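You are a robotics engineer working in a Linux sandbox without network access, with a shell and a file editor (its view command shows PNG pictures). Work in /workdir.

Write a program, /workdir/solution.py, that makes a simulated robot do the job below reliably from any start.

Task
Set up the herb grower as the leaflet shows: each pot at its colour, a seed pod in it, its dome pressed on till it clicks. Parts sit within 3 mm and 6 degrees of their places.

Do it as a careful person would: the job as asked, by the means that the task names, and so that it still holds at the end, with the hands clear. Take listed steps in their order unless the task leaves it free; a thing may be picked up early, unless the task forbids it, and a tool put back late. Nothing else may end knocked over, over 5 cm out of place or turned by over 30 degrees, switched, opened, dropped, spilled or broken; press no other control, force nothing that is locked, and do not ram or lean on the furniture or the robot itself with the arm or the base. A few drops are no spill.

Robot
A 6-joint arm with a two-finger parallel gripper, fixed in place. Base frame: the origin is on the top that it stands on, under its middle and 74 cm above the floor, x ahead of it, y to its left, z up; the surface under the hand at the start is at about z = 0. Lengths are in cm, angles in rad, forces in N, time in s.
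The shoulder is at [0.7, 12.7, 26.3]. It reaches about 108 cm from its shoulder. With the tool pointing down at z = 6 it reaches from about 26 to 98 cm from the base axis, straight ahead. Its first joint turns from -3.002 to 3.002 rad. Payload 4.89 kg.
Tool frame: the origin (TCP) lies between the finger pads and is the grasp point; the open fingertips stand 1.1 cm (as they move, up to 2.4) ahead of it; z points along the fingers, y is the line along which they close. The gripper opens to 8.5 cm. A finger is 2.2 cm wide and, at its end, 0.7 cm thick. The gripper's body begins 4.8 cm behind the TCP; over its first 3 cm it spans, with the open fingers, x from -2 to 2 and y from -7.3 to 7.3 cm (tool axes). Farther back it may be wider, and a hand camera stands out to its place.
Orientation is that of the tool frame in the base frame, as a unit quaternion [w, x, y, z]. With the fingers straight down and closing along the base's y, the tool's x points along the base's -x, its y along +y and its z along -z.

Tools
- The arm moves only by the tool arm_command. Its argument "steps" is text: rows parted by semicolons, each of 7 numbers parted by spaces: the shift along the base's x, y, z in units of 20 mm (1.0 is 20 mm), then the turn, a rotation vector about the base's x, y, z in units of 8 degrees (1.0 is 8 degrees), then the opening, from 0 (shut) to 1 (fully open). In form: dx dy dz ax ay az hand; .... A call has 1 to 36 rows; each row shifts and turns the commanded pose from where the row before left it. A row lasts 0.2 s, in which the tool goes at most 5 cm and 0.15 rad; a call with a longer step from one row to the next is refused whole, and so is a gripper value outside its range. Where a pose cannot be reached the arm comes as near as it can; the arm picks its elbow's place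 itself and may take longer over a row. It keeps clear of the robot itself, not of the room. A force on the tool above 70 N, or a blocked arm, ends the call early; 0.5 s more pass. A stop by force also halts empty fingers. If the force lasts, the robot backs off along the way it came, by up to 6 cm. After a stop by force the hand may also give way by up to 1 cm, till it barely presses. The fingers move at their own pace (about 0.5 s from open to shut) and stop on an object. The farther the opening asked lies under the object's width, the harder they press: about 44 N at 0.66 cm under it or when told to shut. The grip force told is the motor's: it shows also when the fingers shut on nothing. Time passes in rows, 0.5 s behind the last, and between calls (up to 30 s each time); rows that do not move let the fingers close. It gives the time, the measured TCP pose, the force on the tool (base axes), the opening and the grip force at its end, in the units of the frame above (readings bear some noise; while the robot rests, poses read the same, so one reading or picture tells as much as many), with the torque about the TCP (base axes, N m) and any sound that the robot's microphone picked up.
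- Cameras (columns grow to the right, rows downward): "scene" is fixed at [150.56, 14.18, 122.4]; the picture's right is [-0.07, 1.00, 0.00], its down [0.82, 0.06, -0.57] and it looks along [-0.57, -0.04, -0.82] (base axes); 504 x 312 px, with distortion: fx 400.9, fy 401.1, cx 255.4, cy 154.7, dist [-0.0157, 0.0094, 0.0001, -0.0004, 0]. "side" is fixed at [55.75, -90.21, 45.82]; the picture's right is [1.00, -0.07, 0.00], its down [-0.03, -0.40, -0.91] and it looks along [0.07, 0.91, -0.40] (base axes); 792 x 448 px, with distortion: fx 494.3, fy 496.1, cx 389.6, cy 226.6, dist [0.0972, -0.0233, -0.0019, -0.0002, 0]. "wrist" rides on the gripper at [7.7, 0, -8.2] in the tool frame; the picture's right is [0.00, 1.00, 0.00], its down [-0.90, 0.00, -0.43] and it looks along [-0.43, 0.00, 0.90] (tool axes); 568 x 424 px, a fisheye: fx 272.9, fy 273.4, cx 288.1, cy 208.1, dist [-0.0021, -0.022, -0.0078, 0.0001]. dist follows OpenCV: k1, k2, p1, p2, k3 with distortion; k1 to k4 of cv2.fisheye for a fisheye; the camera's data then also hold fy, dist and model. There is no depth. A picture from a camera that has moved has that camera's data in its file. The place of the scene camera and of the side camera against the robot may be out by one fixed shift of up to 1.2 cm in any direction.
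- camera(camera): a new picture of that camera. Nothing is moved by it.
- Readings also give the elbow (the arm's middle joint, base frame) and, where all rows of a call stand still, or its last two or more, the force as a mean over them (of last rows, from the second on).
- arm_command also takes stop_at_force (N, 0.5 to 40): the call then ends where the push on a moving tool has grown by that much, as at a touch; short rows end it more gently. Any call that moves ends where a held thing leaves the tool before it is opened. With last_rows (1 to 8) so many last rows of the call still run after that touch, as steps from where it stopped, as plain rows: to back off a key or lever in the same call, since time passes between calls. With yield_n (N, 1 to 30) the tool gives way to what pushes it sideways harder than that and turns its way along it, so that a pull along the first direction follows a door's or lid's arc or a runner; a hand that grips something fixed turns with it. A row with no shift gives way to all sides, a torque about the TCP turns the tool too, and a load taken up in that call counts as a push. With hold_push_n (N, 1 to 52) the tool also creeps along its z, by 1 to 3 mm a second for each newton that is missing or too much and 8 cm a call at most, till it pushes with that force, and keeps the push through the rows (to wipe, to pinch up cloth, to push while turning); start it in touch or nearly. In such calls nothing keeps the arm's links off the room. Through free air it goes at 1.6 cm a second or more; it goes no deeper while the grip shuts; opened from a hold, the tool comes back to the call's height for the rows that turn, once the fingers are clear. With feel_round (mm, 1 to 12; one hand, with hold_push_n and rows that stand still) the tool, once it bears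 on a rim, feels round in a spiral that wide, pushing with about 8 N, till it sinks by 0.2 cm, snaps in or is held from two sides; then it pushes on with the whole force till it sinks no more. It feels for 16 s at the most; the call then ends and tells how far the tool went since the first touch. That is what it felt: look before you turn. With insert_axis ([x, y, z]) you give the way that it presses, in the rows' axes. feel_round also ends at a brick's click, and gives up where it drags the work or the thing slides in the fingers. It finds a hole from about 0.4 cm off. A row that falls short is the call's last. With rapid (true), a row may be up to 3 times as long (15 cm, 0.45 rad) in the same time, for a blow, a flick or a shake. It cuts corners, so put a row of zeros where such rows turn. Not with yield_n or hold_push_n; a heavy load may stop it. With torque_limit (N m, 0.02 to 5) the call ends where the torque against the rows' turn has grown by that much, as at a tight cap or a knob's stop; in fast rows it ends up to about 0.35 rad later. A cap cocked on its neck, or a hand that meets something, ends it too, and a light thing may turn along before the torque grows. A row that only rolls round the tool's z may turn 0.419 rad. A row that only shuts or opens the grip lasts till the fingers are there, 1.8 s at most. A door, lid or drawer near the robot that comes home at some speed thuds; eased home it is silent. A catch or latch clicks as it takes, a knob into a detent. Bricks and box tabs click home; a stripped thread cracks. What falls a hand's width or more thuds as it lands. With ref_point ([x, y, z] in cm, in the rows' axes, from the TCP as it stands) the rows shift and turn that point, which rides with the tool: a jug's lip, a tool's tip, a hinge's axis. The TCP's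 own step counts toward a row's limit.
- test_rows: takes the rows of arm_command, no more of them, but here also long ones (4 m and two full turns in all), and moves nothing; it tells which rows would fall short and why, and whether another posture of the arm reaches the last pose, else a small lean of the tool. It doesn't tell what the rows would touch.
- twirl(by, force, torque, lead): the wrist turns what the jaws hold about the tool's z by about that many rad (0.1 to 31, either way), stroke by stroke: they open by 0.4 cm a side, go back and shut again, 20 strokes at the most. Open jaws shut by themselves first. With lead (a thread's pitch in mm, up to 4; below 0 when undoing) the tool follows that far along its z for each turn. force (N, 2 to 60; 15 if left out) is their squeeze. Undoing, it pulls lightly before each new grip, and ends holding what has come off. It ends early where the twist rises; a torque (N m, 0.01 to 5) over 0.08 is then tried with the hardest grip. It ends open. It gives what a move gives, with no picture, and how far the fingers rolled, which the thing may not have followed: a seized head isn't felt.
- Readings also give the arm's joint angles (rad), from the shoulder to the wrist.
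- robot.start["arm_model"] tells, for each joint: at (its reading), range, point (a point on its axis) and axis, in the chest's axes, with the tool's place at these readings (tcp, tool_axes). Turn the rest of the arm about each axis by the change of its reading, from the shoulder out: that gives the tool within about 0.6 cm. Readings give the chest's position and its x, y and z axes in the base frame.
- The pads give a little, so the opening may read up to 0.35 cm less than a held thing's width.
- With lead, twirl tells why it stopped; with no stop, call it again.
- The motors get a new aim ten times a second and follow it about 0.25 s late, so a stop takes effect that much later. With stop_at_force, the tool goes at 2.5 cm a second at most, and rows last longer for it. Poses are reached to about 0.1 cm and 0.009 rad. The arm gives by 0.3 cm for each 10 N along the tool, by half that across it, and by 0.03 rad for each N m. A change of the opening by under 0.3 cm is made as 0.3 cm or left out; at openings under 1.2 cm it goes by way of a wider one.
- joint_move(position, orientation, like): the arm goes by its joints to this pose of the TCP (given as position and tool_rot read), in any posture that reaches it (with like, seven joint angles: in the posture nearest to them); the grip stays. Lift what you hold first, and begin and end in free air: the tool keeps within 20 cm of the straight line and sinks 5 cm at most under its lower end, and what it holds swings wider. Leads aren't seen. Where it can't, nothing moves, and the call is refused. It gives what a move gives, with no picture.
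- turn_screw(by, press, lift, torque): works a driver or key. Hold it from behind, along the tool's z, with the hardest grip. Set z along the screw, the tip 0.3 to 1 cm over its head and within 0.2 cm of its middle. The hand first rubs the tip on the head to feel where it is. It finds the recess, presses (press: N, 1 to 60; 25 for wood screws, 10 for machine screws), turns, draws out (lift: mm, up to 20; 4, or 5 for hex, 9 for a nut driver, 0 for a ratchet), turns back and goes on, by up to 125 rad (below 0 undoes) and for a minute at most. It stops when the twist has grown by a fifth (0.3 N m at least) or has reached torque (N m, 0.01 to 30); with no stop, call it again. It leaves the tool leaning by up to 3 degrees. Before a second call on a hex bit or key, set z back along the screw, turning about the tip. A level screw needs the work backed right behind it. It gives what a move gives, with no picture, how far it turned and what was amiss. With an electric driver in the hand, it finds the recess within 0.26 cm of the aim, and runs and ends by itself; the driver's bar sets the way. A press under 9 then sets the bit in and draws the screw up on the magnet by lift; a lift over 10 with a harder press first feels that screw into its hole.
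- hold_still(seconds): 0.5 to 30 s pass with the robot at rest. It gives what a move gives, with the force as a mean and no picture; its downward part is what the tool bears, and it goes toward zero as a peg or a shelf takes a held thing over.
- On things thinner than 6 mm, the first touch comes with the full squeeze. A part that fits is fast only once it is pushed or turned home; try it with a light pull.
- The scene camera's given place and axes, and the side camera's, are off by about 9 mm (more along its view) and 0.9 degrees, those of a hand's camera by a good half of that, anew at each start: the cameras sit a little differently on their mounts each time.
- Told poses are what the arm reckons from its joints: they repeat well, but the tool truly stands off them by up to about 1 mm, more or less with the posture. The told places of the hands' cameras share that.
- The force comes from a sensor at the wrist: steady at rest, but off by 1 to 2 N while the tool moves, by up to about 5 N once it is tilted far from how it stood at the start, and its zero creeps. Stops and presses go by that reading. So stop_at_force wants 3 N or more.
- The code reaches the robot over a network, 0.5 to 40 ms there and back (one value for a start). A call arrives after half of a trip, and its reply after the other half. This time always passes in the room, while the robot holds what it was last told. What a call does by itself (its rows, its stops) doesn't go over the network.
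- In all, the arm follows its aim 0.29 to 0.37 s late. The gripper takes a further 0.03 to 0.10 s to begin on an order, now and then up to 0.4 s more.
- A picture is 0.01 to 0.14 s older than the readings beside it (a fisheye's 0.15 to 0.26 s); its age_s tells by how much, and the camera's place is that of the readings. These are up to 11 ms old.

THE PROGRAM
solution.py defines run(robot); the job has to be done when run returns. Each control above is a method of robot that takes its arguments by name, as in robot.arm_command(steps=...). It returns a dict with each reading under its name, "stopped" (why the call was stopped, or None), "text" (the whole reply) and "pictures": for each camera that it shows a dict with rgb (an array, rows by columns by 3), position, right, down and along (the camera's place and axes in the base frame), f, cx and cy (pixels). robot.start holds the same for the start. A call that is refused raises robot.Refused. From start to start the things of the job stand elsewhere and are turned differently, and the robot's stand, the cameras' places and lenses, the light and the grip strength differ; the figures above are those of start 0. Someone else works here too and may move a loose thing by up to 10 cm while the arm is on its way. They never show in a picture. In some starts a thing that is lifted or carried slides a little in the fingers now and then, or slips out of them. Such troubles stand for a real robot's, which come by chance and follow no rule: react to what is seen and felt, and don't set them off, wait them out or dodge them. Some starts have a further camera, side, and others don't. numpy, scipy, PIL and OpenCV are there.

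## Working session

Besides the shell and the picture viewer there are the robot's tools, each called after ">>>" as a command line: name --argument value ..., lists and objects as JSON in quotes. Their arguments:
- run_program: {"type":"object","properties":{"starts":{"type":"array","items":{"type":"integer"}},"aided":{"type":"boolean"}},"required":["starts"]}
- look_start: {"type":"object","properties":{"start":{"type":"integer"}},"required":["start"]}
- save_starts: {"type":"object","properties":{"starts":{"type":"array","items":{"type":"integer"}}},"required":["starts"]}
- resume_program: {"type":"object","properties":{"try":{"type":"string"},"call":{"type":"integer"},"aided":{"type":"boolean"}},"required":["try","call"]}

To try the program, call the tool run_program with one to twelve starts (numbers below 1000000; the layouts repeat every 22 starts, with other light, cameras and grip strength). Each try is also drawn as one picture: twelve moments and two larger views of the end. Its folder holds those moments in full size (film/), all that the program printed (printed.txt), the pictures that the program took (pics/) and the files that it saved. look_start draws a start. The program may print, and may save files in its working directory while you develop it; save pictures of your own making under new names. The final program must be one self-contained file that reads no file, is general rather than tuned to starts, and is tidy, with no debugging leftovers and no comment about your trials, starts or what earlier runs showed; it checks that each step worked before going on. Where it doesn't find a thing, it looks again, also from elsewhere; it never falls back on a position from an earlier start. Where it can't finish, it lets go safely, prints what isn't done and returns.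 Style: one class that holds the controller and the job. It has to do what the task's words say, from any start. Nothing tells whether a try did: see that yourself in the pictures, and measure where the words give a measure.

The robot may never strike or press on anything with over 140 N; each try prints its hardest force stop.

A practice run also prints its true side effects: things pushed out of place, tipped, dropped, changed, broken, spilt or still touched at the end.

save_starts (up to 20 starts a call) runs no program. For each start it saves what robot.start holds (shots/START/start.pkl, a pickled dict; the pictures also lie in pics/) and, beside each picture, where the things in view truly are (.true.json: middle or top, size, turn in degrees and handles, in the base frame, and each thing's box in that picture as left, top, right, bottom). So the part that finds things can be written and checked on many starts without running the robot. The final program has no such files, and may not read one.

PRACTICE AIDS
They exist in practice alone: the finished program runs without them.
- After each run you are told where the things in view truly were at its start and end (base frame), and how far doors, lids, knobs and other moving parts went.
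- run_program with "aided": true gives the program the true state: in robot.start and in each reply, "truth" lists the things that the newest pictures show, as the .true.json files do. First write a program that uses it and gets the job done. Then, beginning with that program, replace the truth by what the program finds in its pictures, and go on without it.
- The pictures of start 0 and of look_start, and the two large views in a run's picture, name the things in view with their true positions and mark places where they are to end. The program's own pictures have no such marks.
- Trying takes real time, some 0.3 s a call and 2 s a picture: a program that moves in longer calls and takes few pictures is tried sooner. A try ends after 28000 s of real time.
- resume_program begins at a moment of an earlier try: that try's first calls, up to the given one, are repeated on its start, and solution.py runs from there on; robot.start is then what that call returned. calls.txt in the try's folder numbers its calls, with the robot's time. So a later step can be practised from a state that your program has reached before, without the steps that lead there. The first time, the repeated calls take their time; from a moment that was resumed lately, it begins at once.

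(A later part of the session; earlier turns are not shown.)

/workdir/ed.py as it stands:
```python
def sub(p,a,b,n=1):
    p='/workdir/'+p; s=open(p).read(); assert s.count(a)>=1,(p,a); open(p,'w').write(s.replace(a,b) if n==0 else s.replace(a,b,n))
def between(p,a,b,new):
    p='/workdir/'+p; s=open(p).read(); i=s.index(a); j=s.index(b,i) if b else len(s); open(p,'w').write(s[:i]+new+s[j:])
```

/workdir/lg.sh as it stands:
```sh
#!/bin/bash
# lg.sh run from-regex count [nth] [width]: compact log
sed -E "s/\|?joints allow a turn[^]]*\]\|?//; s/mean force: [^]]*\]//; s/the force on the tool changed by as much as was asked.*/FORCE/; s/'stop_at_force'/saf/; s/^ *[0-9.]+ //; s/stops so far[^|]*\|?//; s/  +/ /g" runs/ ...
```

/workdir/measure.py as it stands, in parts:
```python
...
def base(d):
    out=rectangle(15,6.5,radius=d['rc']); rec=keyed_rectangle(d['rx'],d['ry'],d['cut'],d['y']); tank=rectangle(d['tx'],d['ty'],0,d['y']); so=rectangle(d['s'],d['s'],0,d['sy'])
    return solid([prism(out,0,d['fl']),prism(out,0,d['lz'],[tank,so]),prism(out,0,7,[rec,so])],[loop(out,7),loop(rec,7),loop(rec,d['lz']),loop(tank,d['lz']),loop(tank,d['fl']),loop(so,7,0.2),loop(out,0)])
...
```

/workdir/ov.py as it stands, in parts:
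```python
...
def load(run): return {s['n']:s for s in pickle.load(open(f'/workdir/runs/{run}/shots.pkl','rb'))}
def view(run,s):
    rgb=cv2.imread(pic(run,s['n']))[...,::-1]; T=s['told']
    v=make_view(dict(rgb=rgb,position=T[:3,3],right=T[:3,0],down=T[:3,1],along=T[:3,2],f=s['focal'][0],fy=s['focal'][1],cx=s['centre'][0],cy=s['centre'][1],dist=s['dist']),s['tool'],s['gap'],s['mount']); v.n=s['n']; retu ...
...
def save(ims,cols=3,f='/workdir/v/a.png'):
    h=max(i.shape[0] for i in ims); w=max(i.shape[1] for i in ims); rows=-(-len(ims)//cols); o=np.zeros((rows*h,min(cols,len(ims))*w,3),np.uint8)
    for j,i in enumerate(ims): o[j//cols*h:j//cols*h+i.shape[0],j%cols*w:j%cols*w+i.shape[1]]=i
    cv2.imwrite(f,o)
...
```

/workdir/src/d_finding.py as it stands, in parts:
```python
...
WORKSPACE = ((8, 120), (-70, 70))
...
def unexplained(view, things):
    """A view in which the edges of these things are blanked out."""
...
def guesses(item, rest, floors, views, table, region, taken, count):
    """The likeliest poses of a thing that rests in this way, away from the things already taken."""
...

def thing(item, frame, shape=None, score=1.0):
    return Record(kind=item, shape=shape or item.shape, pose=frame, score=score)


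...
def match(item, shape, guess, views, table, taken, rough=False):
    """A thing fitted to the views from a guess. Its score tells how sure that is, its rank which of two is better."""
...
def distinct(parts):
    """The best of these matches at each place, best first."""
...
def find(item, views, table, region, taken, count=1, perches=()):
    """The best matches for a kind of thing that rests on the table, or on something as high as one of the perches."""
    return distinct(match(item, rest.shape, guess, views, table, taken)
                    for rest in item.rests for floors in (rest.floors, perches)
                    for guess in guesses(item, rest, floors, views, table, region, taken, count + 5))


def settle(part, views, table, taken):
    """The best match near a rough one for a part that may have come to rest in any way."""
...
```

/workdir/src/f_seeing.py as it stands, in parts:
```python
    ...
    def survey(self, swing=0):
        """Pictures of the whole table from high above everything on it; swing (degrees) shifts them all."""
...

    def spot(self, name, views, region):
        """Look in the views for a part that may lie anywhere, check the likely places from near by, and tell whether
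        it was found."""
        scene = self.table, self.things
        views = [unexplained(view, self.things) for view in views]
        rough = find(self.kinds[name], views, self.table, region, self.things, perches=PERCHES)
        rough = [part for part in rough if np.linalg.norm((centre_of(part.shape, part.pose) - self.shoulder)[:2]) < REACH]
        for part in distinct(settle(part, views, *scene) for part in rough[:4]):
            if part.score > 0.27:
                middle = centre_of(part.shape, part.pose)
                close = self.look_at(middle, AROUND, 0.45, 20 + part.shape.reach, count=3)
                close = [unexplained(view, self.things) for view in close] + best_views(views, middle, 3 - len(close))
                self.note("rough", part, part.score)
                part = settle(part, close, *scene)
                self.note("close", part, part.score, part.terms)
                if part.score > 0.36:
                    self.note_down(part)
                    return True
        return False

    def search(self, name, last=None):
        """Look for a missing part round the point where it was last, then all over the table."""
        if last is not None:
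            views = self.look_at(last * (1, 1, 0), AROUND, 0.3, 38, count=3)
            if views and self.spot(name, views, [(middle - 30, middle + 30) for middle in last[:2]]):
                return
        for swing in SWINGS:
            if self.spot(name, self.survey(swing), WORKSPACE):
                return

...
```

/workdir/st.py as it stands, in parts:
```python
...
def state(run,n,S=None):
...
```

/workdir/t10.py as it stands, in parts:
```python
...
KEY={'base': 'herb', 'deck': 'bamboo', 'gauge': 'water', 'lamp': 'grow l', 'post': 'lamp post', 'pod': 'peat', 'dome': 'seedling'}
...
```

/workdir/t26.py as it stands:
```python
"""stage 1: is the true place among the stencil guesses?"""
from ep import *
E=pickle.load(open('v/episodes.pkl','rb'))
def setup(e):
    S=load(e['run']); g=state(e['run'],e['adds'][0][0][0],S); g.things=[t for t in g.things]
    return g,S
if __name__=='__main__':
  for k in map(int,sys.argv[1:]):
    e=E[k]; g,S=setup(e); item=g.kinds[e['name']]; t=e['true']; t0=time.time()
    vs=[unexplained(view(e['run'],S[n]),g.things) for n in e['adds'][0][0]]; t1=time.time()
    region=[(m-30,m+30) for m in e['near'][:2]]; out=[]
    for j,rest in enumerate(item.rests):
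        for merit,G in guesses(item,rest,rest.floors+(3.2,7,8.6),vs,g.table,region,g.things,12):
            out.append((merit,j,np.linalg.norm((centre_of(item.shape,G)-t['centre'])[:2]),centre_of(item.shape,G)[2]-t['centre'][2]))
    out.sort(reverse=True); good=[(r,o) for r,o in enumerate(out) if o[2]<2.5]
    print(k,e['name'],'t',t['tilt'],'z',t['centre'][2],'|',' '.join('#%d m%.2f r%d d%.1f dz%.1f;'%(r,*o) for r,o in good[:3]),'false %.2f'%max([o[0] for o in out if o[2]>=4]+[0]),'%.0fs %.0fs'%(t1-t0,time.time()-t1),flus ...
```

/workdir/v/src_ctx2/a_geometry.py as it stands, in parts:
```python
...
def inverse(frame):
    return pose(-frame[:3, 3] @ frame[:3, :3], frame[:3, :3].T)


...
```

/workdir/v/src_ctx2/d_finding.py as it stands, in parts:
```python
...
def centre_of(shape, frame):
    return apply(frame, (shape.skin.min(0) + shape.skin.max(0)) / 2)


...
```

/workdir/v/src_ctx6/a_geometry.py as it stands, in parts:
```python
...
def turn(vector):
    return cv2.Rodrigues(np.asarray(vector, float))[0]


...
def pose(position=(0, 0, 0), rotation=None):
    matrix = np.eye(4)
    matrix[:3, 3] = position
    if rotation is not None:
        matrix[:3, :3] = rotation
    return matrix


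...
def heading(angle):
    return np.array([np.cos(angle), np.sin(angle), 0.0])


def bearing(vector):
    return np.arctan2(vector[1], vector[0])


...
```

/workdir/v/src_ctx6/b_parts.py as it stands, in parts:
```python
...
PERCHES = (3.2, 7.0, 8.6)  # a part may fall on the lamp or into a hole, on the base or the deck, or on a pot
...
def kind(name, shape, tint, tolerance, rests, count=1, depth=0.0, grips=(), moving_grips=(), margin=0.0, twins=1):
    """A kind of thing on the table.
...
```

```bash
cd /workdir && grep -n "travel.*False\|note\|spot" runs/023_start405/log.txt | sed -n 16,60p | cut -c1-150; grep -n -B3 -A3 "travel.*False" runs/023_start405/log.txt | sed -n 17,40p | cut -c1-250; cat > t40.py <<'E'
from st import *
run='023_start405'; S=load(run)
ims=[]
for n in (16,17,43,44):
    v=view(run,S[n]); ims.append(cv2.resize(v.rgb[...,::-1],None,fx=.8,fy=.8))
    print(n,[(t['centre'],t['yaw'],t['tilt']) for t in S[n]['truth'] if t['name'].startswith('bamb')])
save(ims,2)
E
python3 t40.py
```

```text
151: 312.5 c167   note close deck<75.76 -5.05 3.14 tilt154.3 yaw40.8> 0.14 (0.18,0.19,-0.46)
152: 312.5 c167    spot deck (pic43,pic44,pic45) -> False 
170: 386.4 c207   note rough deck<45.67 58.58 -0.28 tilt1.6 yaw-135.0> 0.35
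171: 386.4 c207   note close deck<45.34 58.79 0.04 tilt177.7 yaw-134.9> 0.08 (0.26,0.21,0.93)
178: 402.2 c216   note rough deck<33.69 46.88 1.34 tilt25.1 yaw-135.3> 0.36
179: 402.2 c216   note close deck<33.12 47.77 2.19 tilt48.8 yaw-134.9> 0.09 (0.24,0.25,0.90)
186: 417.7 c225   note rough deck<42.23 55.13 -0.30 tilt1.1 yaw-135.3> 0.34
187: 417.7 c225   note close deck<41.74 55.20 0.04 tilt178.2 yaw-135.0> 0.08 (0.26,0.19,0.90)
194: 433.6 c234   note rough deck<24.49 37.71 1.38 tilt25.4 yaw-135.0> 0.36
195: 433.6 c234   note close deck<24.86 38.35 -0.47 tilt4.1 yaw-134.9> 0.09 (0.20,0.26,0.79)
196: 433.6 c234    spot deck (pic52,pic53,pic54,pic55,..10) -> False 
214: 505.5 c274   note rough deck<36.26 49.32 1.18 tilt22.3 yaw-135.1> 0.41
215: 505.5 c274   note close deck<35.95 49.91 1.26 tilt157.4 yaw-134.9> 0.06 (0.25,0.30,1.16)
217: 509.9 c275    travel <15.00 24.24 25.71 tilt179.1 yaw-110.5> -> False 
219: 510.9 c276    travel <22.77 26.07 25.71 tilt179.1 yaw-41.7> -> False 
223: 518.3 c280    travel <10.47 30.82 25.71 tilt179.1 yaw-179.2> -> False 
225: 519.4 c281    travel <4.81 30.75 23.22 tilt165.0 yaw-179.2> -> False 
227: 520.4 c282    travel <-0.07 30.69 19.41 tilt150.7 yaw-179.2> -> False 
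229: 521.4 c283    travel <19.85 24.15 25.71 tilt179.1 yaw-70.4> -> False 
233: 526.8 c287    travel <11.35 27.43 25.71 tilt179.1 yaw-150.6> -> False 
235: 527.9 c288    travel <6.41 24.66 23.22 tilt165.0 yaw-150.6> -> False 
237: 528.9 c289    travel <24.42 29.16 25.71 tilt179.1 yaw-13.1> -> False 
240: 533.7 c292   note rough deck<17.66 30.72 1.56 tilt25.0 yaw-134.8> 0.39
241: 533.7 c292   note close deck<17.65 31.15 2.23 tilt37.2 yaw-134.9> 0.35 (0.35,0.39,0.37)
248: 550.5 c301   note rough deck<32.17 45.03 1.42 tilt22.5 yaw-135.5> 0.40
249: 550.5 c301   note close deck<32.07 45.24 1.26 tilt21.5 yaw-135.2> 0.14 (0.16,0.24,0.39)
250: 550.5 c301    spot deck (pic74,pic75,pic76,pic77,..10) -> False 
268: 629.4 c341   note rough deck<45.64 58.71 -0.23 tilt2.3 yaw-135.3> 0.28
269: 629.4 c341   note close deck<45.32 58.78 0.07 tilt177.0 yaw-135.0> 0.05 (0.26,0.17,0.98)
270: 629.4 c341    spot deck (pic93,pic94,pic95,pic96,..10) -> False 
291: 704.1 c381   note rough deck<24.66 37.92 1.35 tilt25.3 yaw-135.0> 0.36
292: 704.1 c381   note close deck<24.63 38.76 1.57 tilt154.1 yaw-135.2> 0.10 (0.24,0.31,0.95)
294: 707.9 c382    travel <16.98 26.17 24.31 tilt179.1 yaw-112.8> -> False 
298: 715.0 c386    travel <12.73 32.94 24.31 tilt179.1 yaw178.4> -> False 
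300: 716.0 c387    travel <7.07 33.10 21.82 tilt165.0 yaw178.4> -> False 
302: 717.0 c388    travel <2.19 33.25 18.00 tilt150.7 yaw178.4> -> False 
304: 717.8 c389    travel <21.82 25.88 24.31 tilt179.1 yaw-72.7> -> False 
306: 718.8 c390    travel <23.50 20.47 21.82 tilt165.0 yaw-72.7> -> False 
308: 721.0 c391    travel <24.94 15.82 18.00 tilt150.7 yaw-72.7> -> False 
310: 723.7 c392    travel <13.46 29.52 24.31 tilt179.1 yaw-152.9> -> False 
312: 724.7 c393    travel <8.41 26.95 21.82 tilt165.0 yaw-152.9> -> False 
317: 737.0 c399   note rough deck<19.81 32.64 0.12 tilt3.0 yaw-134.9> 0.35
318: 737.0 c399   note close deck<19.80 32.75 0.02 tilt2.9 yaw-135.4> 0.09 (0.12,0.18,0.24)
325: 753.1 c408   note rough deck<42.02 55.01 -0.35 tilt1.0 yaw-135.4> 0.33
326: 753.1 c408   note close deck<41.85 55.29 0.04 tilt178.4 yaw-135.0> 0.08 (0.26,0.18,0.89)
214- 505.5 c274   note rough deck<36.26 49.32 1.18 tilt22.3 yaw-135.1> 0.41
215- 505.5 c274   note close deck<35.95 49.91 1.26 tilt157.4 yaw-134.9> 0.06 (0.25,0.30,1.16)
216- 509.9 c275     . 13  [21.47 33.20 29.30] F [0.10 0.70 -0.10] gap 8.48 0.00 out of reach, approached as far as the arm can: row 8 (row 8: the arm would meet the robot's body; short by 1.1 cm and 0.052 rad)
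217: 509.9 c275    travel <15.00 24.24 25.71 tilt179.1 yaw-110.5> -> False 
218- 510.9 c276     . 15  [21.48 33.23 29.31] F [0.10 0.80 -0.10] gap 8.48 0.10 out of reach, approached as far as the arm can: row 2 (row 2: the arm would meet the robot's body; short by 0.7 cm and 0.14 rad)
219: 510.9 c276    travel <22.77 26.07 25.71 tilt179.1 yaw-41.7> -> False 
220- 514.7 c277     . 16  [27.00 22.31 23.23] F [-0.10 1.10 0.00] gap 8.48 0.00 
221- 514.7 c277    travel <27.00 22.30 23.22 tilt165.0 yaw-41.7> -> True 
222- 518.3 c280     . 20  [19.62 27.53 24.20] F [0.80 0.70 -0.70] gap 8.48 0.20 out of reach, approached as far as the arm can: row 10 (row 10: the arm would meet the robot's body; short by 0.3 cm and 0.035 rad)
223: 518.3 c280    travel <10.47 30.82 25.71 tilt179.1 yaw-179.2> -> False 
224- 519.4 c281     . 13  [19.64 27.53 24.20] F [0.70 0.50 -0.90] gap 8.48 0.00 out of reach, approached as far as the arm can: row 2 (row 2: the arm would meet the robot's body; short by 1.4 cm and 0.122 rad)
225: 519.4 c281    travel <4.81 30.75 23.22 tilt165.0 yaw-179.2> -> False 
226- 520.4 c282     . 15  [19.64 27.53 24.20] F [0.80 0.80 -0.80] gap 8.48 0.10 out of reach, approached as far as the arm can: row 2 (row 2: the arm would meet the robot's body; short by 1.6 cm and 0.105 rad)
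227: 520.4 c282    travel <-0.07 30.69 19.41 tilt150.7 yaw-179.2> -> False 
228- 521.4 c283     . 7  [19.61 27.42 24.21] F [0.50 0.30 -0.40] gap 8.48 0.00 out of reach, approached as far as the arm can: row 2 (row 2: the arm would meet the robot's body; short by 0.7 cm and 0.122 rad)
229: 521.4 c283    travel <19.85 24.15 25.71 tilt179.1 yaw-70.4> -> False 
230- 523.6 c284     . 8  [21.72 18.89 23.27] F [0.90 1.00 -0.20] gap 8.48 0.10 
231- 523.6 c284    travel <21.75 18.81 23.22 tilt165.0 yaw-70.4> -> True 
232- 526.8 c287     . 13  [16.79 23.40 24.61] F [0.80 -0.30 -0.60] gap 8.48 0.10 out of reach, approached as far as the arm can: row 8 (row 8: the arm would meet the robot's body; short by 1.2 cm and 0.122 rad)
233: 526.8 c287    travel <11.35 27.43 25.71 tilt179.1 yaw-150.6> -> False 
234- 527.9 c288     . 8  [16.79 23.39 24.60] F [0.70 -0.20 -0.60] gap 8.48 0.20 out of reach, approached as far as the arm can: row 2 (row 2: the arm would meet the robot's body; short by 1.9 cm and 0.122 rad)
235: 527.9 c288    travel <6.41 24.66 23.22 tilt165.0 yaw-150.6> -> False 
236- 528.9 c289     . 16  [16.79 23.39 24.60] F [0.70 -0.50 -0.60] gap 8.48 0.20 out of reach, approached as far as the arm can: row 2 (row 2: the arm would meet the robot's body; short by 0.6 cm and 0.122 rad)
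237: 528.9 c289    travel <24.42 29.16 25.71 tilt179.1 yaw-13.1> -> False 
16 [([76.0, 15.2, 4.4], 170.0, 13)]
17 [([76.0, 15.2, 4.4], 170.0, 13)]
43 [([68.0, 14.8, 5.1], -165.0, 21)]
44 [([68.0, 14.8, 5.1], -165.0, 21)]
```

View /workdir/v/a.png

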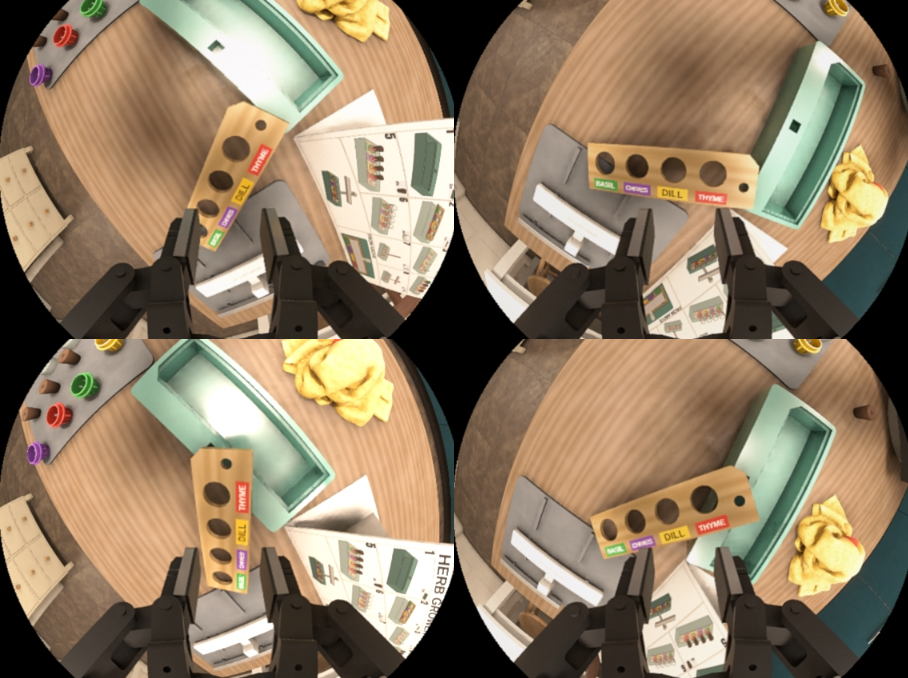

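```bash
cd /workdir && cat ep.py | head -40; cat t27.py | head -40; cat > t44.py <<'E'
from st import *
import time
run='023_start405'; S=load(run)
for ns in ((16,17,18),(43,44,45),tuple(range(52,62))):
    g=state(run,ns[0],S); g.things=[t for t in g.things if t.kind.name!='deck']
    g.base.pose=g.stock[0].pose
    t=[t for t in S[ns[0]]['truth']+S[43]['truth'] if t['name'].startswith('bamb')][0]
    views=[unexplained(view(run,S[n]),g.things) for n in ns]
    c=np.array(t['centre']); t0=time.time()
    rough=find(K['deck'],views,g.table,[(c[0]-32,c[0]+28),(c[1]-30,c[1]+30)],g.things,perches=PERCHES)
    print(ns[0],t['centre'],t['yaw'],t['tilt'],'%.0fs'%(time.time()-t0))
    for p in rough[:6]:
        q=settle(p,views,g.table,g.things)
        print('   ',p.pose[:3,3].round(1),round(np.degrees(bearing(p.pose[:3,0]))),np.round(p.terms,2),round(p.score,2),'->',q.pose[:3,3].round(1),round(q.score,2))
E
python3 t44.py
```

```text
"""episodes(): logged searches for a lost part, with the truth"""
from st import *
import re, glob
def episodes(runs):
    out=[]
    for run in runs:
        S=load(run); cur=None; seen=[]
        for l in open(f'runs/{run}/log.txt'):
            m=re.search(r'>> search ([a-z]+(?: pot)?) \[(.*)\]',l)
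            if m: cur=dict(run=run,name=m[1],near=np.array(m[2].split(),float),adds=[]); continue
            m=re.search(r' add ([a-z]+(?: pot)?) \(pic(\d+)(.*)\) -> (\w+)',l)
            if m and cur: 
                n=10 if '..10' in m[3] else m[3].count('pic')+1
                cur['adds'].append((list(range(int(m[2]),int(m[2])+n)),m[4]=='True'))
            if 'search ->' in l and cur and cur['adds']:
                pics=[n for a,_ in cur['adds'] for n in a]; s=S[pics[0]]; name=cur['name']; key=KEY.get(name,name.split()[0]+' ')
                known=[centre_of(K[name].shape,P) for m,P in s['things'] if m==name]
                ts=[t for n in pics for t in S[n]['truth'] if t['name'].startswith(key) and all(np.linalg.norm(c-t['centre'])>2 for c in known)]
                ts.sort(key=lambda t:np.linalg.norm((cur['near']-t['centre'])[:2]))
                cur['true']=ts[0] if ts else None
                nx=S.get(pics[-1]+1); got=[P for m,P in nx['things'] if m==name and all(np.linalg.norm(centre_of(K[name].shape,P)-c)>.01 for c in known)] if nx else []
                cur['got']=got[-1] if got and cur['adds'][-1][1] else None
                sig=(name,cur['true'] and tuple(np.round(cur['true']['centre'])))
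                if sig not in seen or not cur['true']: out.append(cur)
                seen.append(sig); cur=None
    return out
if __name__=='__main__':
    runs=sorted(p[5:] for p in glob.glob('runs/0[12]*') if p[5:8] in('018','019','020','021'))
    E=episodes(runs); pickle.dump(E,open('v/episodes.pkl','wb')); print(len(E))
    for k,e in enumerate(E):
        t=e['true']; err=np.linalg.norm(centre_of(K[e['name']].shape,e['got'])-t['centre']) if t and e['got'] is not None else None
        if t and (err is None or err>.8 or len(e['adds'])>1):
            print(k,e['run'][:3],e['run'][-3:],e['name'],'pic',e['adds'][0][0][0],t['centre'],'t',t['tilt'],'d%.0f'%np.linalg.norm((e['near']-t['centre'])[:2]),''.join('NY'[a[1]] for a in e['adds']),'' if err is None else '%.1f'%err)
    print('no truth',[(k,e['name'],''.join('NY'[a[1]] for a in e['adds'])) for k,e in enumerate(E) if not e['true']])
"""find on the search episodes"""
from t26 import *
def run_one(k,which=0):
    e=E[k]; g,S=setup(e); item=g.kinds[e['name']]; t=e['true']; t0=time.time()
    vs=[view(e['run'],S[n]) for n in e['adds'][which][0]]
    region=[(m-30,m+30) for m in e['near'][:2]] if len(vs)<5 else WORKSPACE
    vs=[unexplained(v,g.things) for v in vs]; F=find(item,vs,g.table,region,g.things,1,PERCHES)
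    F=distinct(settle(f,vs,g.table,g.things) for f in F[:3])
    def d(f): return np.linalg.norm(centre_of(item.shape,f.pose)-t['centre']) if t else 99
    def s(f): return '%.2f(e%.2f p%.2f m%.1f)'%(f.score,*f.terms)+(' d%.1f t%.0f'%(d(f),np.degrees(angle_between(f.pose[:3,2],Z))) if d(f)<6 else ' @%.0f,%.0f,%.0f'%tuple(centre_of(item.shape,f.pose)))
    ok=t and F and d(F[0])<.7 and (abs(np.degrees(angle_between(F[0].pose[:3,2],Z))-t['tilt'])<12 or e['name']=='post')
    print(k,'ok ' if ok else 'BAD',e['name'][:6],*(('t%d z%.0f'%(t['tilt'],t['centre'][2]),) if t else ()),'|',' ; '.join(s(f) for f in F[:2]),'%.0fs'%(time.time()-t0),flush=True)
    if F: pickle.dump((F[0].pose,bool(ok)),open(f'v/ep/{k}.pkl','wb'))
    return F,g,vs
if __name__=='__main__':
  for a in sys.argv[1:]: run_one(*map(int,a.split('.')))
16 [76.0, 15.2, 4.4] 170.0 13 3s
    [83.8 -4.2  0.3] 43 [ 0.27  0.39 -0.16] 0.27 -> [85.1 -5.4  0.7] 0.3
    [85.9 -6.1  0.1] 47 [0.26 0.41 0.05] 0.26 -> [86.  -6.2 -0.1] 0.27
    [88.  -3.9  0.1] 47 [0.25 0.41 0.01] 0.25 -> [89.1 -3.8  1.2] 0.3
    [76.  13.7  6.8] 163 [0.25 0.17 0.37] 0.19 -> [76.1 14.2  6.2] 0.21
    [85.7 -3.5  3. ] 43 [0.2  0.38 1.08] 0.03 -> [86.1 -4.5  0.7] 0.29
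    [83.3 -5.5  3. ] -138 [0.23 0.39 1.24] 0.02 -> [84.3 -5.7  1.7] 0.32
43 [68.0, 14.8, 5.1] -165.0 21 2s
    [79.9 -1.3  0.1] 40 [0.29 0.45 0.06] 0.29 -> [80.1 -1.3  0.7] 0.34
    [76.6  0.3  1.5] -137 [ 0.24  0.44 -0.16] 0.24 -> [77.2  0.6  0.6] 0.27
    [71.7 -4.3  1.4] -137 [ 0.24  0.44 -0.37] 0.24 -> [72.1 -4.4  1. ] 0.29
    [68.7 -3.4  7.1] 42 [0.26 0.45 5.26] -0.96 -> [69.2 -3.9  5.7] 0.18
    [72.9 -0.6  6.9] -133 [0.22 0.45 5.33] -1.01 -> [73.1 -1.2  7.3] 0.2
    [73.7 -2.8  8.6] 51 [0.22 0.46 6.98] -1.43 -> [74.6 -3.5  6.3] -0.02
52 [68.0, 14.8, 5.1] -165.0 21 3s
    [68.2 14.4  6.9] -166 [0.27 0.41 0.32] 0.27 -> [67.9 14.5  4.8] 0.55
    [62.6 12.8  6.8] -168 [0.22 0.37 0.16] 0.22 -> [62.1 12.9  6.4] 0.4
    [67.7 14.8  0.1] -166 [0.36 0.35 0.95] 0.22 -> [67.9 14.6  4.5] 0.67
    [76.7 15.   1.7] 13 [ 0.19  0.42 -0.13] 0.19 -> [76.7 15.4  1.9] 0.24
    [73.2 15.1  6.9] -168 [0.2  0.35 0.24] 0.2 -> [73.5 16.   3.1] 0.29
    [70.4 14.2  0.3] 8 [0.2  0.43 1.19] -0.0 -> [70.6 14.5 -0.2] 0.04
```

```bash
cd /workdir && cat > e1.py <<'E'
from ed import *
sub('src/d_finding.py','''def thing(item''','''def leaning_guesses(item, views, table, point):
    """The likeliest poses of a long part that has come to rest near a point with one end up on something."""
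    found = []
    for direction in np.arange(8) * np.pi / 4:
        slope = pose(point * (1, 1, 0), turn(0.3 * heading(direction)))
        tilted = [Record(**{**vars(view), "eye": inverse(slope) @ view.eye}) for view in views]
        poses = guesses(item, item.rests[0], range(0, 10, 2), tilted, table, [(-26, 26)] * 2, [], 3)
        found += [slope @ guess for guess in poses]
    return found


def thing(item''')
E
python3 e1.py; cat > t45.py <<'E'
from st import *
import time,re,glob
def eps():
    out=[]
    for run in sorted(p[5:] for p in glob.glob('runs/0[12]*') if p[5:8] in('018','019','020','021','022','023')):
        S=load(run); seen=[]
        for l in open(f'runs/{run}/log.txt'):
            m=re.search(r' c(\d+) >> search (deck|post|lamp) \[(.*)\]',l)
            if m:
                ns=[n for n in sorted(S) if S[n]['call']>int(m[1])][:3]
                ts=[t for n in ns for t in S[n]['truth'] if t['name'].startswith(KEY[m[2]])]
                if ts and len(ns)==3:
                    t=ts[0]; tilt=abs(90-t['tilt']) if m[2]=='post' else min(t['tilt'],180-t['tilt'])
                    if tilt>6 and t['centre'] not in seen: out.append((run,m[2],ns,np.array(m[3].split(),float),t)); seen.append(t['centre'])
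    return out
E=eps()
for k,(run,name,ns,near,t) in enumerate(E):
    if sys.argv[1:] and k%2!=int(sys.argv[1]): continue
    S=load(run); g=state(run,ns[0],S); g.things=[x for x in g.things if x.kind.name!=name]
    if run=='023_start405': g.base.pose=g.stock[0].pose
    views=[unexplained(view(run,S[n]),g.things) for n in ns]; item=g.kinds[name]; t0=time.time(); c=np.array(t['centre'])
    d=lambda p:'%.2f/%.1f'%(p.score,np.linalg.norm(centre_of(p.shape,p.pose)-c))
    r0=find(item,views,g.table,[(m-30,m+30) for m in near[:2]],g.things,perches=PERCHES)
    r1=distinct(r0+[match(item,item.shape,x,views,g.table,g.things) for x in leaning_guesses(item,views,g.table,near)])
    res=[distinct(settle(p,views,g.table,g.things) for p in r[:4]) for r in (r0,r1)]
    print(k,run[:3],run[-3:],name,t['centre'],'t',t['tilt'],'off%.0f'%np.linalg.norm((near-c)[:2]),'| old',*[d(p) for p in res[0][:2]],'| new',d(r1[0]),'->',*[d(p) for p in res[1][:2]],'%.0fs'%(time.time()-t0),flush=True)
E
timeout 570 ./par.sh t45.py 0 1
```

```text
0 021 330 lamp [78.6, 2.5, 1.2] t 161 off18 | old 0.59/1.9 0.44/7.1 | new 0.47/1.3 -> 0.59/1.9 0.32/6.3 27s
2 021 330 lamp [70.9, -5.0, 1.2] t 161 off0 | old 0.42/2.2 0.29/4.9 | new 0.41/2.2 -> 0.55/0.1 0.30/5.0 37s
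4 022 353 deck [66.9, 1.0, 4.8] t 17 off4 | old 0.27/21.0 0.27/20.1 | new 0.60/0.2 -> 0.60/0.2 0.27/21.0 28s
6 022 362 post [105.4, 20.1, 3.4] t 105 off1 | old 0.42/0.9 0.41/31.3 | new 0.73/0.1 -> 0.74/0.1 0.41/31.3 25s
8 023 405 deck [68.0, 14.8, 5.1] t 21 off4 | old 0.31/22.4 0.32/22.1 | new 0.48/0.3 -> 0.60/0.3 0.31/22.4 41s
1 021 330 lamp [84.8, 1.3, 1.2] t 161 off6 | old 0.78/2.1 0.34/5.0 | new 0.72/2.2 -> 0.88/0.1 0.34/5.0 27s
3 021 335 deck [71.3, 5.1, 2.6] t 25 off7 | old 0.83/0.1 0.30/19.9 | new 0.48/0.4 -> 0.83/0.1 0.30/19.9 39s
5 022 362 post [105.0, 20.1, 3.4] t 105 off6 | old 0.43/1.4 0.37/31.4 | new 0.65/0.7 -> 0.82/0.2 0.42/4.7 17s
7 023 405 deck [76.0, 15.2, 4.4] t 13 off3 | old 0.60/0.3 0.28/23.6 | new 0.60/0.2 -> 0.60/0.3 0.28/23.6 37s
```

```bash
cd /workdir && cat > e1.py <<'E'
from ed import *
between('src/f_seeing.py','    def spot(','        rough = [part for part in rough if','''    def spot(self, name, views, last=None):
        """Look in the views for a part that may lie anywhere, or round the point where it was last. Check the likely
        places from near by, and tell whether it was found."""
        item, scene = self.kinds[name], (self.table, self.things)
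        views = [unexplained(view, self.things) for view in views]
        region = WORKSPACE if last is None else [(middle - 30, middle + 30) for middle in last[:2]]
        rough = find(item, views, self.table, region, self.things, perches=PERCHES)
        if last is not None and item.shape.reach > 12:
            rough = distinct(rough + [match(item, item.shape, guess, views, *scene)
                                      for guess in leaning_guesses(item, views, self.table, last)])
''')
sub('src/f_seeing.py','self.spot(name, views, [(middle - 30, middle + 30) for middle in last[:2]])','self.spot(name, views, last)')
sub('src/f_seeing.py','self.spot(name, self.survey(swing), WORKSPACE)','self.spot(name, self.survey(swing))')
E
python3 e1.py; ./lg.sh 023_start368 '>> install lamp' 90 1 175 | grep -v "^c[0-9]* \. [0-9]* \[" ; grep -h "SHIFT\|note find_base" runs/023_*/log.txt | cut -c14-150 | paste - - | sed 's/  */ /g;s/note find_base//;s/tilt[0-9.]* //g' | cut -c1-150
```

```text
c517 >> install lamp post<51.06 7.33 3.50 tilt0.1 yaw-30.0> (-0.00,-3.10,17.00)
c517 >> take plan(lamp<83.39 18.45 1.66 tilt0.2 yaw-51.0> c-1.61 lean0 <85.82 20.40 4.94 tilt179.8 yaw-141.0>)
c520 track lamp<83.40 18.55 1.61 tilt0.1 yaw-50.9> (pic115) -> True TRUE[83.6, 18.5, 3.4] y-51.0 t0 err[-0.16 0.08 0.01]
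c521 . 9 {saf: 5} [85.83 20.55 7.85] F [0.10 2.00 0.00] gap 4.75 0.20 
c523 track lamp<83.39 18.56 1.62 tilt0.3 yaw-50.9> (pic115,pic116) -> True TRUE[83.6, 18.5, 3.4] y-51.0 t0 err[-0.16 0.10 0.02]
c524 . 10 {saf: 5} [85.80 20.54 4.87] F [-1.00 1.80 -0.40] gap 4.75 0.10 
c526 SHIFT [4.32 3.54 0.00] 0.03
c529 note held fit0.76<53.80 8.28 28.53 tilt0.4 yaw-28.4> <53.86 8.24 28.51 tilt0.3 yaw-28.5>
c529 track_held pic117 (0,0.40,0.80,1.30,..7) -> None TRUE[53.9, 8.2, 30.3] y-28.0 t0 err[-0.06 0.12 0.03] in_hand<3.10 0.07 3.24 tilt179.5 yaw-90.1>
c529 note base fit0.06<53.44 7.54 0.00 tilt0.0 yaw-28.3>
c529 note seat fit0.00<55.28 10.93 3.50 tilt0.1 yaw-28.5>
c530 insert -> False 
c530 >> find_base
c550 note find_base (base<48.71 3.14 0.03 tilt1.4 yaw-29.9>,base<53.42 11.30 0.06 tilt0.5 yaw150.1>,base<64.12 3.89 0.05 tilt0.4 yaw127.8>,base<36.26 1.63 0.11 tilt0.5 yaw-124
c550 find_base -> None 
c553 note held fit0.74<49.36 4.56 28.07 tilt0.7 yaw-30.3> <49.36 4.49 28.44 tilt0.4 yaw-30.3>
c553 track_held pic124 (0,0.40,0.80,1.30,..7) -> None TRUE[49.5, 4.4, 29.9] y-30.0 t4 err[-0.10 0.23 -0.03] in_hand<3.04 0.10 3.61 tilt179.2 yaw-90.1>
c553 note base fit0.33<48.77 3.27 0.00 tilt0.0 yaw-29.8>
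c553 note seat fit0.00<51.04 7.27 3.50 tilt0.1 yaw-29.8>
c554 . 9 {saf: 4} [51.10 7.12 27.99] F [-0.10 1.50 -1.80] gap 2.81 42.10 
c556 note held fit0.70<49.51 4.56 24.35 tilt0.3 yaw-29.8> <49.53 4.58 24.34 tilt0.1 yaw-29.8>
c556 track_held pic125 (0,0.40,0.80,1.30,..7) -> None TRUE[49.6, 4.4, 26.2] y-30.0 t5 err[-0.07 0.21 -0.05] in_hand<3.07 0.11 3.59 tilt179.0 yaw-90.1>
c556 note base fit0.41<48.73 3.27 0.00 tilt0.0 yaw-29.7>
c556 note seat fit0.00<50.98 7.27 3.50 tilt0.1 yaw-29.7>
c557 . 4 {saf: 6} [51.03 7.11 27.76] F [0.20 1.70 -2.30] gap 2.81 40.90 
c558 . 4 {saf: 6} [51.03 7.20 27.70] F [0.90 1.50 -1.10] gap 2.81 41.40 
c559 . 5 {saf: 6} [51.05 7.15 27.73] F [0.10 1.40 -1.70] gap 2.81 41.30 
c560 . 12 {saf: 4} [51.08 7.18 26.29] F [-0.10 1.70 -0.60] gap 2.81 41.00 
c561 . 16 {saf: 10} [51.06 7.10 25.58] F [-0.80 1.10 -1.40] gap 2.81 41.10 stopped in row 7: FORCE
c561 note height 1.44 [0.00 0.00 0.00]
c564 note held fit0.72<49.42 4.60 24.10 tilt0.1 yaw-29.8> <49.42 4.60 24.10 tilt0.1 yaw-29.8>
c564 track_held pic126 (0,0.40,0.80,1.30,..7) -> None TRUE[49.5, 4.4, 26.0] y-30.0 t5 err[-0.06 0.24 -0.10] in_hand<3.06 0.11 3.59 tilt179.1 yaw-90.1>
c564 note base fit0.36<48.75 3.29 0.00 tilt0.0 yaw-29.9>
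c564 note seat fit0.00<51.01 7.29 3.50 tilt0.1 yaw-29.9>
c565 . 4 {saf: 6} [51.11 7.11 27.74] F [-0.60 1.20 -1.40] gap 2.81 41.80 
c566 . 4 {saf: 6} [51.06 7.16 27.73] F [-0.50 0.50 -0.80] gap 2.81 41.30 
c567 . 12 {saf: 4} [51.00 7.17 26.28] F [-0.70 1.60 -1.50] gap 2.81 41.00 
c568 . 16 {saf: 10} [51.12 7.14 25.60] F [-1.20 1.30 1.60] gap 2.81 41.40 stopped in row 6: FORCE
c568 note height 1.47 [0.00 0.00 0.00]
c572 note seated fit0.69<49.27 4.26 21.73 tilt0.1 yaw-29.9> <49.46 4.62 20.50 tilt0.1 yaw-29.9> 0.83
c578 note seated fit0.58<49.33 4.28 21.77 tilt2.7 yaw-29.8> <49.46 4.62 20.50 tilt0.1 yaw-29.9> 0.78
c578 seated lamp<49.33 4.28 21.77 tilt2.7 yaw-29.8> lamp -> False TRUE[49.4, 4.1, 23.7] y-30.0 t6 err[-0.08 0.15 -0.13]
c578 >> take plan(lamp<49.33 4.28 21.77 tilt2.7 yaw-29.8> c-0.82 lean0 <50.80 6.83 25.19 tilt177.3 yaw-119.8>)
c581 track lamp<49.30 4.24 21.79 tilt2.6 yaw-29.8> (pic130) -> True TRUE[49.4, 4.1, 23.7] y-30.0 t6 err[-0.11 0.11 -0.11]
c582 . 8 {saf: 5} [50.63 6.66 28.22] F [-0.40 2.10 0.10] gap 4.75 0.00 
c584 track lamp<49.28 4.25 21.84 tilt2.5 yaw-29.9> (pic130,pic131) -> True TRUE[49.4, 4.1, 23.7] y-30.0 t6 err[-0.13 0.13 -0.06]
c585 . 10 {saf: 5} [50.80 6.76 25.22] F [-0.70 1.40 0.00] gap 4.75 0.00 
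c590 note held fit0.68<49.51 4.62 28.55 tilt1.4 yaw-29.7> <49.51 4.61 28.50 tilt0.5 yaw-29.9>
c590 track_held pic132 (0,0.40,0.80,1.30,..7) -> None TRUE[49.6, 4.6, 30.4] y-30.0 t3 err[-0.03 0.10 -0.05] in_hand<3.07 0.00 3.19 tilt179.1 yaw-90.2>
c590 note base fit0.35<48.77 3.27 0.00 tilt0.0 yaw-29.8>
c590 note seat fit0.00<51.03 7.27 3.50 tilt0.1 yaw-29.8>
c591 . 10 {saf: 4} [50.96 7.26 27.57] F [-0.30 1.80 -0.70] gap 2.81 42.10 
c593 note held fit0.68<49.45 4.64 24.36 tilt0.4 yaw-29.7> <49.46 4.63 24.34 tilt0.2 yaw-29.7>
c593 track_held pic133 (0,0.40,0.80,1.30,..7) -> None TRUE[49.5, 4.5, 26.2] y-30.0 t4 err[-0.02 0.20 -0.04] in_hand<3.07 0.02 3.17 tilt178.9 yaw-90.2>
c593 note base fit0.38<48.78 3.30 0.00 tilt0.0 yaw-29.9>
c593 note seat fit0.00<51.04 7.29 3.50 tilt0.1 yaw-29.9>
c594 . 4 {saf: 6} [50.98 7.20 27.30] F [0.20 1.80 -1.80] gap 2.81 42.30 
c595 . 5 {saf: 6} [50.98 7.22 27.31] F [-0.10 2.10 -1.30] gap 2.81 42.10 
c596 . 5 {saf: 6} [51.03 7.23 27.35] F [0.00 2.50 -1.60] gap 2.81 42.10 
c597 . 12 {saf: 4} [51.03 7.18 25.90] F [0.40 2.30 -0.90] gap 2.81 42.00 
c598 . 17 {saf: 10} [51.07 7.15 25.13] F [-0.90 1.80 0.00] gap 2.81 41.90 stopped in row 7: FORCE
c598 note height 1.40 [0.00 0.00 0.00]
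c601 note held fit0.68<49.43 4.64 24.13 tilt0.1 yaw-30.2> <49.46 4.62 24.14 tilt0.3 yaw-30.2>
c601 track_held pic134 (0,0.40,0.80,1.30,..7) -> None TRUE[49.5, 4.5, 26.0] y-30.0 t5 err[-0.04 0.19 -0.07] in_hand<3.06 0.05 3.19 tilt179.2 yaw-90.2>
c601 note base fit0.40<48.77 3.29 0.00 tilt0.0 yaw-29.8>
c601 note seat fit0.00<51.03 7.29 3.50 tilt0.1 yaw-29.8>
IFT [-1.76 0.49 0.00] 0.10	 (base<48.76 3.26 0.04 yaw-29.9>,base<53.05 10.82 -0.06 yaw150.4>,base<64.62 4.90 0.15 yaw39.3>,bas
HIFT [4.32 3.54 0.00] 0.03	  (base<48.71 3.14 0.03 yaw-29.9>,base<53.42 11.30 0.06 yaw150.1>,base<64.12 3.89 0.05 yaw127.8>,ba
IFT [7.95 0.34 0.00] 0.25	 (base<52.75 5.75 -0.04 yaw-64.4>,base<58.76 -6.91 -0.13 yaw-64.7>,base<60.08 -9.64 -0.01 yaw-64.4>
HIFT [9.13 0.55 0.00] -0.14	  (base<52.55 5.66 -0.08 yaw-64.3>,base<60.36 -9.85 -0.19 yaw-62.7>,base<51.06 -16.49 0.00 yaw135.1
IFT [3.51 -2.51 0.00] -0.09	 (base<53.52 4.55 0.04 yaw43.1>,base<64.21 13.44 0.18 yaw37.9>,base<47.27 11.24 -0.24 yaw-138.8>,ba
HIFT [8.31 0.12 0.00] -0.32	  (base<53.36 4.77 0.10 yaw41.5>,base<47.47 11.66 -0.26 yaw-139.1>,base<41.44 -5.84 -0.00 yaw41.7>,
HIFT [-0.31 -5.84 0.00] 0.11	  (base<53.19 4.95 0.08 yaw41.4>,base<47.37 11.61 -0.09 yaw-138.6>,base<46.88 -0.61 0.11 yaw41.5>,b
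HIFT [2.09 0.13 0.00] -0.31	  (base<58.15 8.34 0.22 yaw43.3>,base<60.83 10.85 0.32 yaw43.3>,base<46.76 -3.01 -0.03 yaw46.2>,bas
IFT [-4.07 -4.25 0.00] -0.12	 (base<55.33 8.98 0.06 yaw51.1>,base<60.57 15.57 0.16 yaw51.1>,base<49.09 15.39 0.11 yaw-127.7>,bas
HIFT [3.37 4.56 0.00] -0.24	  (base<55.45 8.89 0.15 yaw50.9>,base<52.93 5.53 0.28 yaw51.0>,base<49.61 2.04 0.30 yaw50.7>,base<4
HIFT [-8.58 0.63 0.00] 0.21	  (base<49.74 2.44 0.32 yaw-50.7>,base<53.18 -1.74 0.28 yaw-50.6>,base<62.22 0.72 0.09 yaw40.2>,bas
IFT [4.91 0.82 0.00] -0.34	IFT [5.44 0.93 0.00] 0.18
 (base<52.28 5.63 0.07 yaw45.0>,base<46.18 11.91 0.11 yaw-135.2>,base<41.70 -5.94 -0.01 yaw49.2>,ba	HIFT [-2.43 0.67 0.00] 0.09
  (base<52.24 5.65 0.12 yaw45.1>,base<45.86 12.31 -0.08 yaw-135.0>,base<60.02 13.94 0.06 yaw45.4>,b	IFT [6.78 3.27 0.00] 0.30
 (base<48.79 2.17 0.11 yaw45.0>,base<43.17 8.97 0.18 yaw-135.7>,base<38.35 -9.40 0.04 yaw49.4>,base	HIFT [1.10 2.20 0.00] 0.13
  (base<48.89 1.99 0.11 yaw45.3>,base<42.93 -4.16 0.42 yaw45.0>,base<37.46 -10.07 -0.17 yaw49.4>,ba	IFT [5.65 3.11 0.00] -0.17
 (base<49.09 -0.11 0.07 yaw42.4>,base<43.10 6.55 -0.03 yaw-139.1>,base<60.78 -0.21 -0.24 yaw45.7>,b	HIFT [-2.63 -5.56 0.00] -0.16
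  (base<49.01 -0.14 0.09 yaw42.6>,base<54.05 4.55 -0.07 yaw42.8>,base<57.75 8.00 -0.06 yaw42.5>,bas	IFT [4.10 2.30 0.00] 0.29
 (base<47.81 -1.88 0.07 yaw40.3>,base<57.78 6.82 0.33 yaw41.5>,base<41.90 4.93 -0.11 yaw-138.7>,bas	
```

```bash
cd /workdir && for r in $(ls runs | grep "^01[4-9]_\|^02"); do [ -f runs/$r/log.txt ] && awk -v r=$r '/>> install lamp/{on=1} on&&/note held/{match($0,/tilt[0-9.]*/); e=substr($0,RSTART+4,RLENGTH-4)} on&&/track_held/{match($0,/ t[0-9]+ /); t=substr($0,RSTART+2,RLENGTH-3); match($0,/in_hand<[^t]*/); split(substr($0,RSTART+8,RLENGTH-8),a," "); s=s" t"t"/"e"(x"a[1]",z"a[3]")"; if(t>=2)f=1} on&&/note height/{s=s" H"$5} END{if(s&&f)print r,s; else if(s) printf ""}' runs/$r/log.txt; done | cut -c1-330; grep -l "install lamp" runs/01[4-9]*/log.txt runs/02*/log.txt | wc -l
```

```text
016_start202  t0/0.8(x3.49,z2.60) t0/0.4(x3.52,z2.60) H-0.06 t2/0.5(x3.07,z3.25) t1/0.2(x3.10,z3.24) H-0.01
018_start323  t4/0.3(x3.59,z2.98) t4/0.1(x3.58,z2.94) H1.10 t4/0.3(x3.56,z2.96) H1.05 t2/0.5(x-3.04,z3.26) t1/0.2(x-3.05,z3.26) H-0.03
019_start313  t7/6.3(x-2.84,z3.58) t1/0.4(x-2.84,z3.58) H0.03
020_start317  t4/0.5(x4.65,z3.99) t5/0.5(x4.65,z4.03) H3.14 t5/0.1(x4.63,z4.15) H3.02
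022_start364  t1/1.5(x3.21,z3.15) t2/1.4(x3.17,z3.27) t7/1.1(x3.01,z3.74) t6/0.6(x3.00,z3.78) t0/0.5(x3.07,z3.22) t1/0.5(x3.11,z3.23) t1/1.1(x3.04,z3.23) t1/0.5(x3.03,z3.25) t1/0.3(x3.05,z3.21) t3/1.7(x3.04,z3.31)
022_start373  t3/1.0(x-3.08,z3.31) t2/0.5(x-3.09,z3.35) H0.05
023_start368  t0/0.4(x3.10,z3.24) t4/0.7(x3.04,z3.61) t5/0.3(x3.07,z3.59) H1.44 t5/0.1(x3.06,z3.59) H1.47 t3/1.4(x3.07,z3.19) t4/0.4(x3.07,z3.17) H1.40 t5/0.1(x3.06,z3.19) H1.22 t2/0.3(x3.12,z3.21) t2/0.1(x3.13,z3.24) H-0.08
023_start406  t1/0.8(x-3.42,z2.59) t2/0.5(x-3.42,z2.64) t1/0.7(x-3.41,z2.69) H0.04
023_start408  t1/0.4(x-3.06,z3.25) t4/3.9(x-2.93,z3.46) t0/0.6(x-2.94,z3.44) H0.13
41
```

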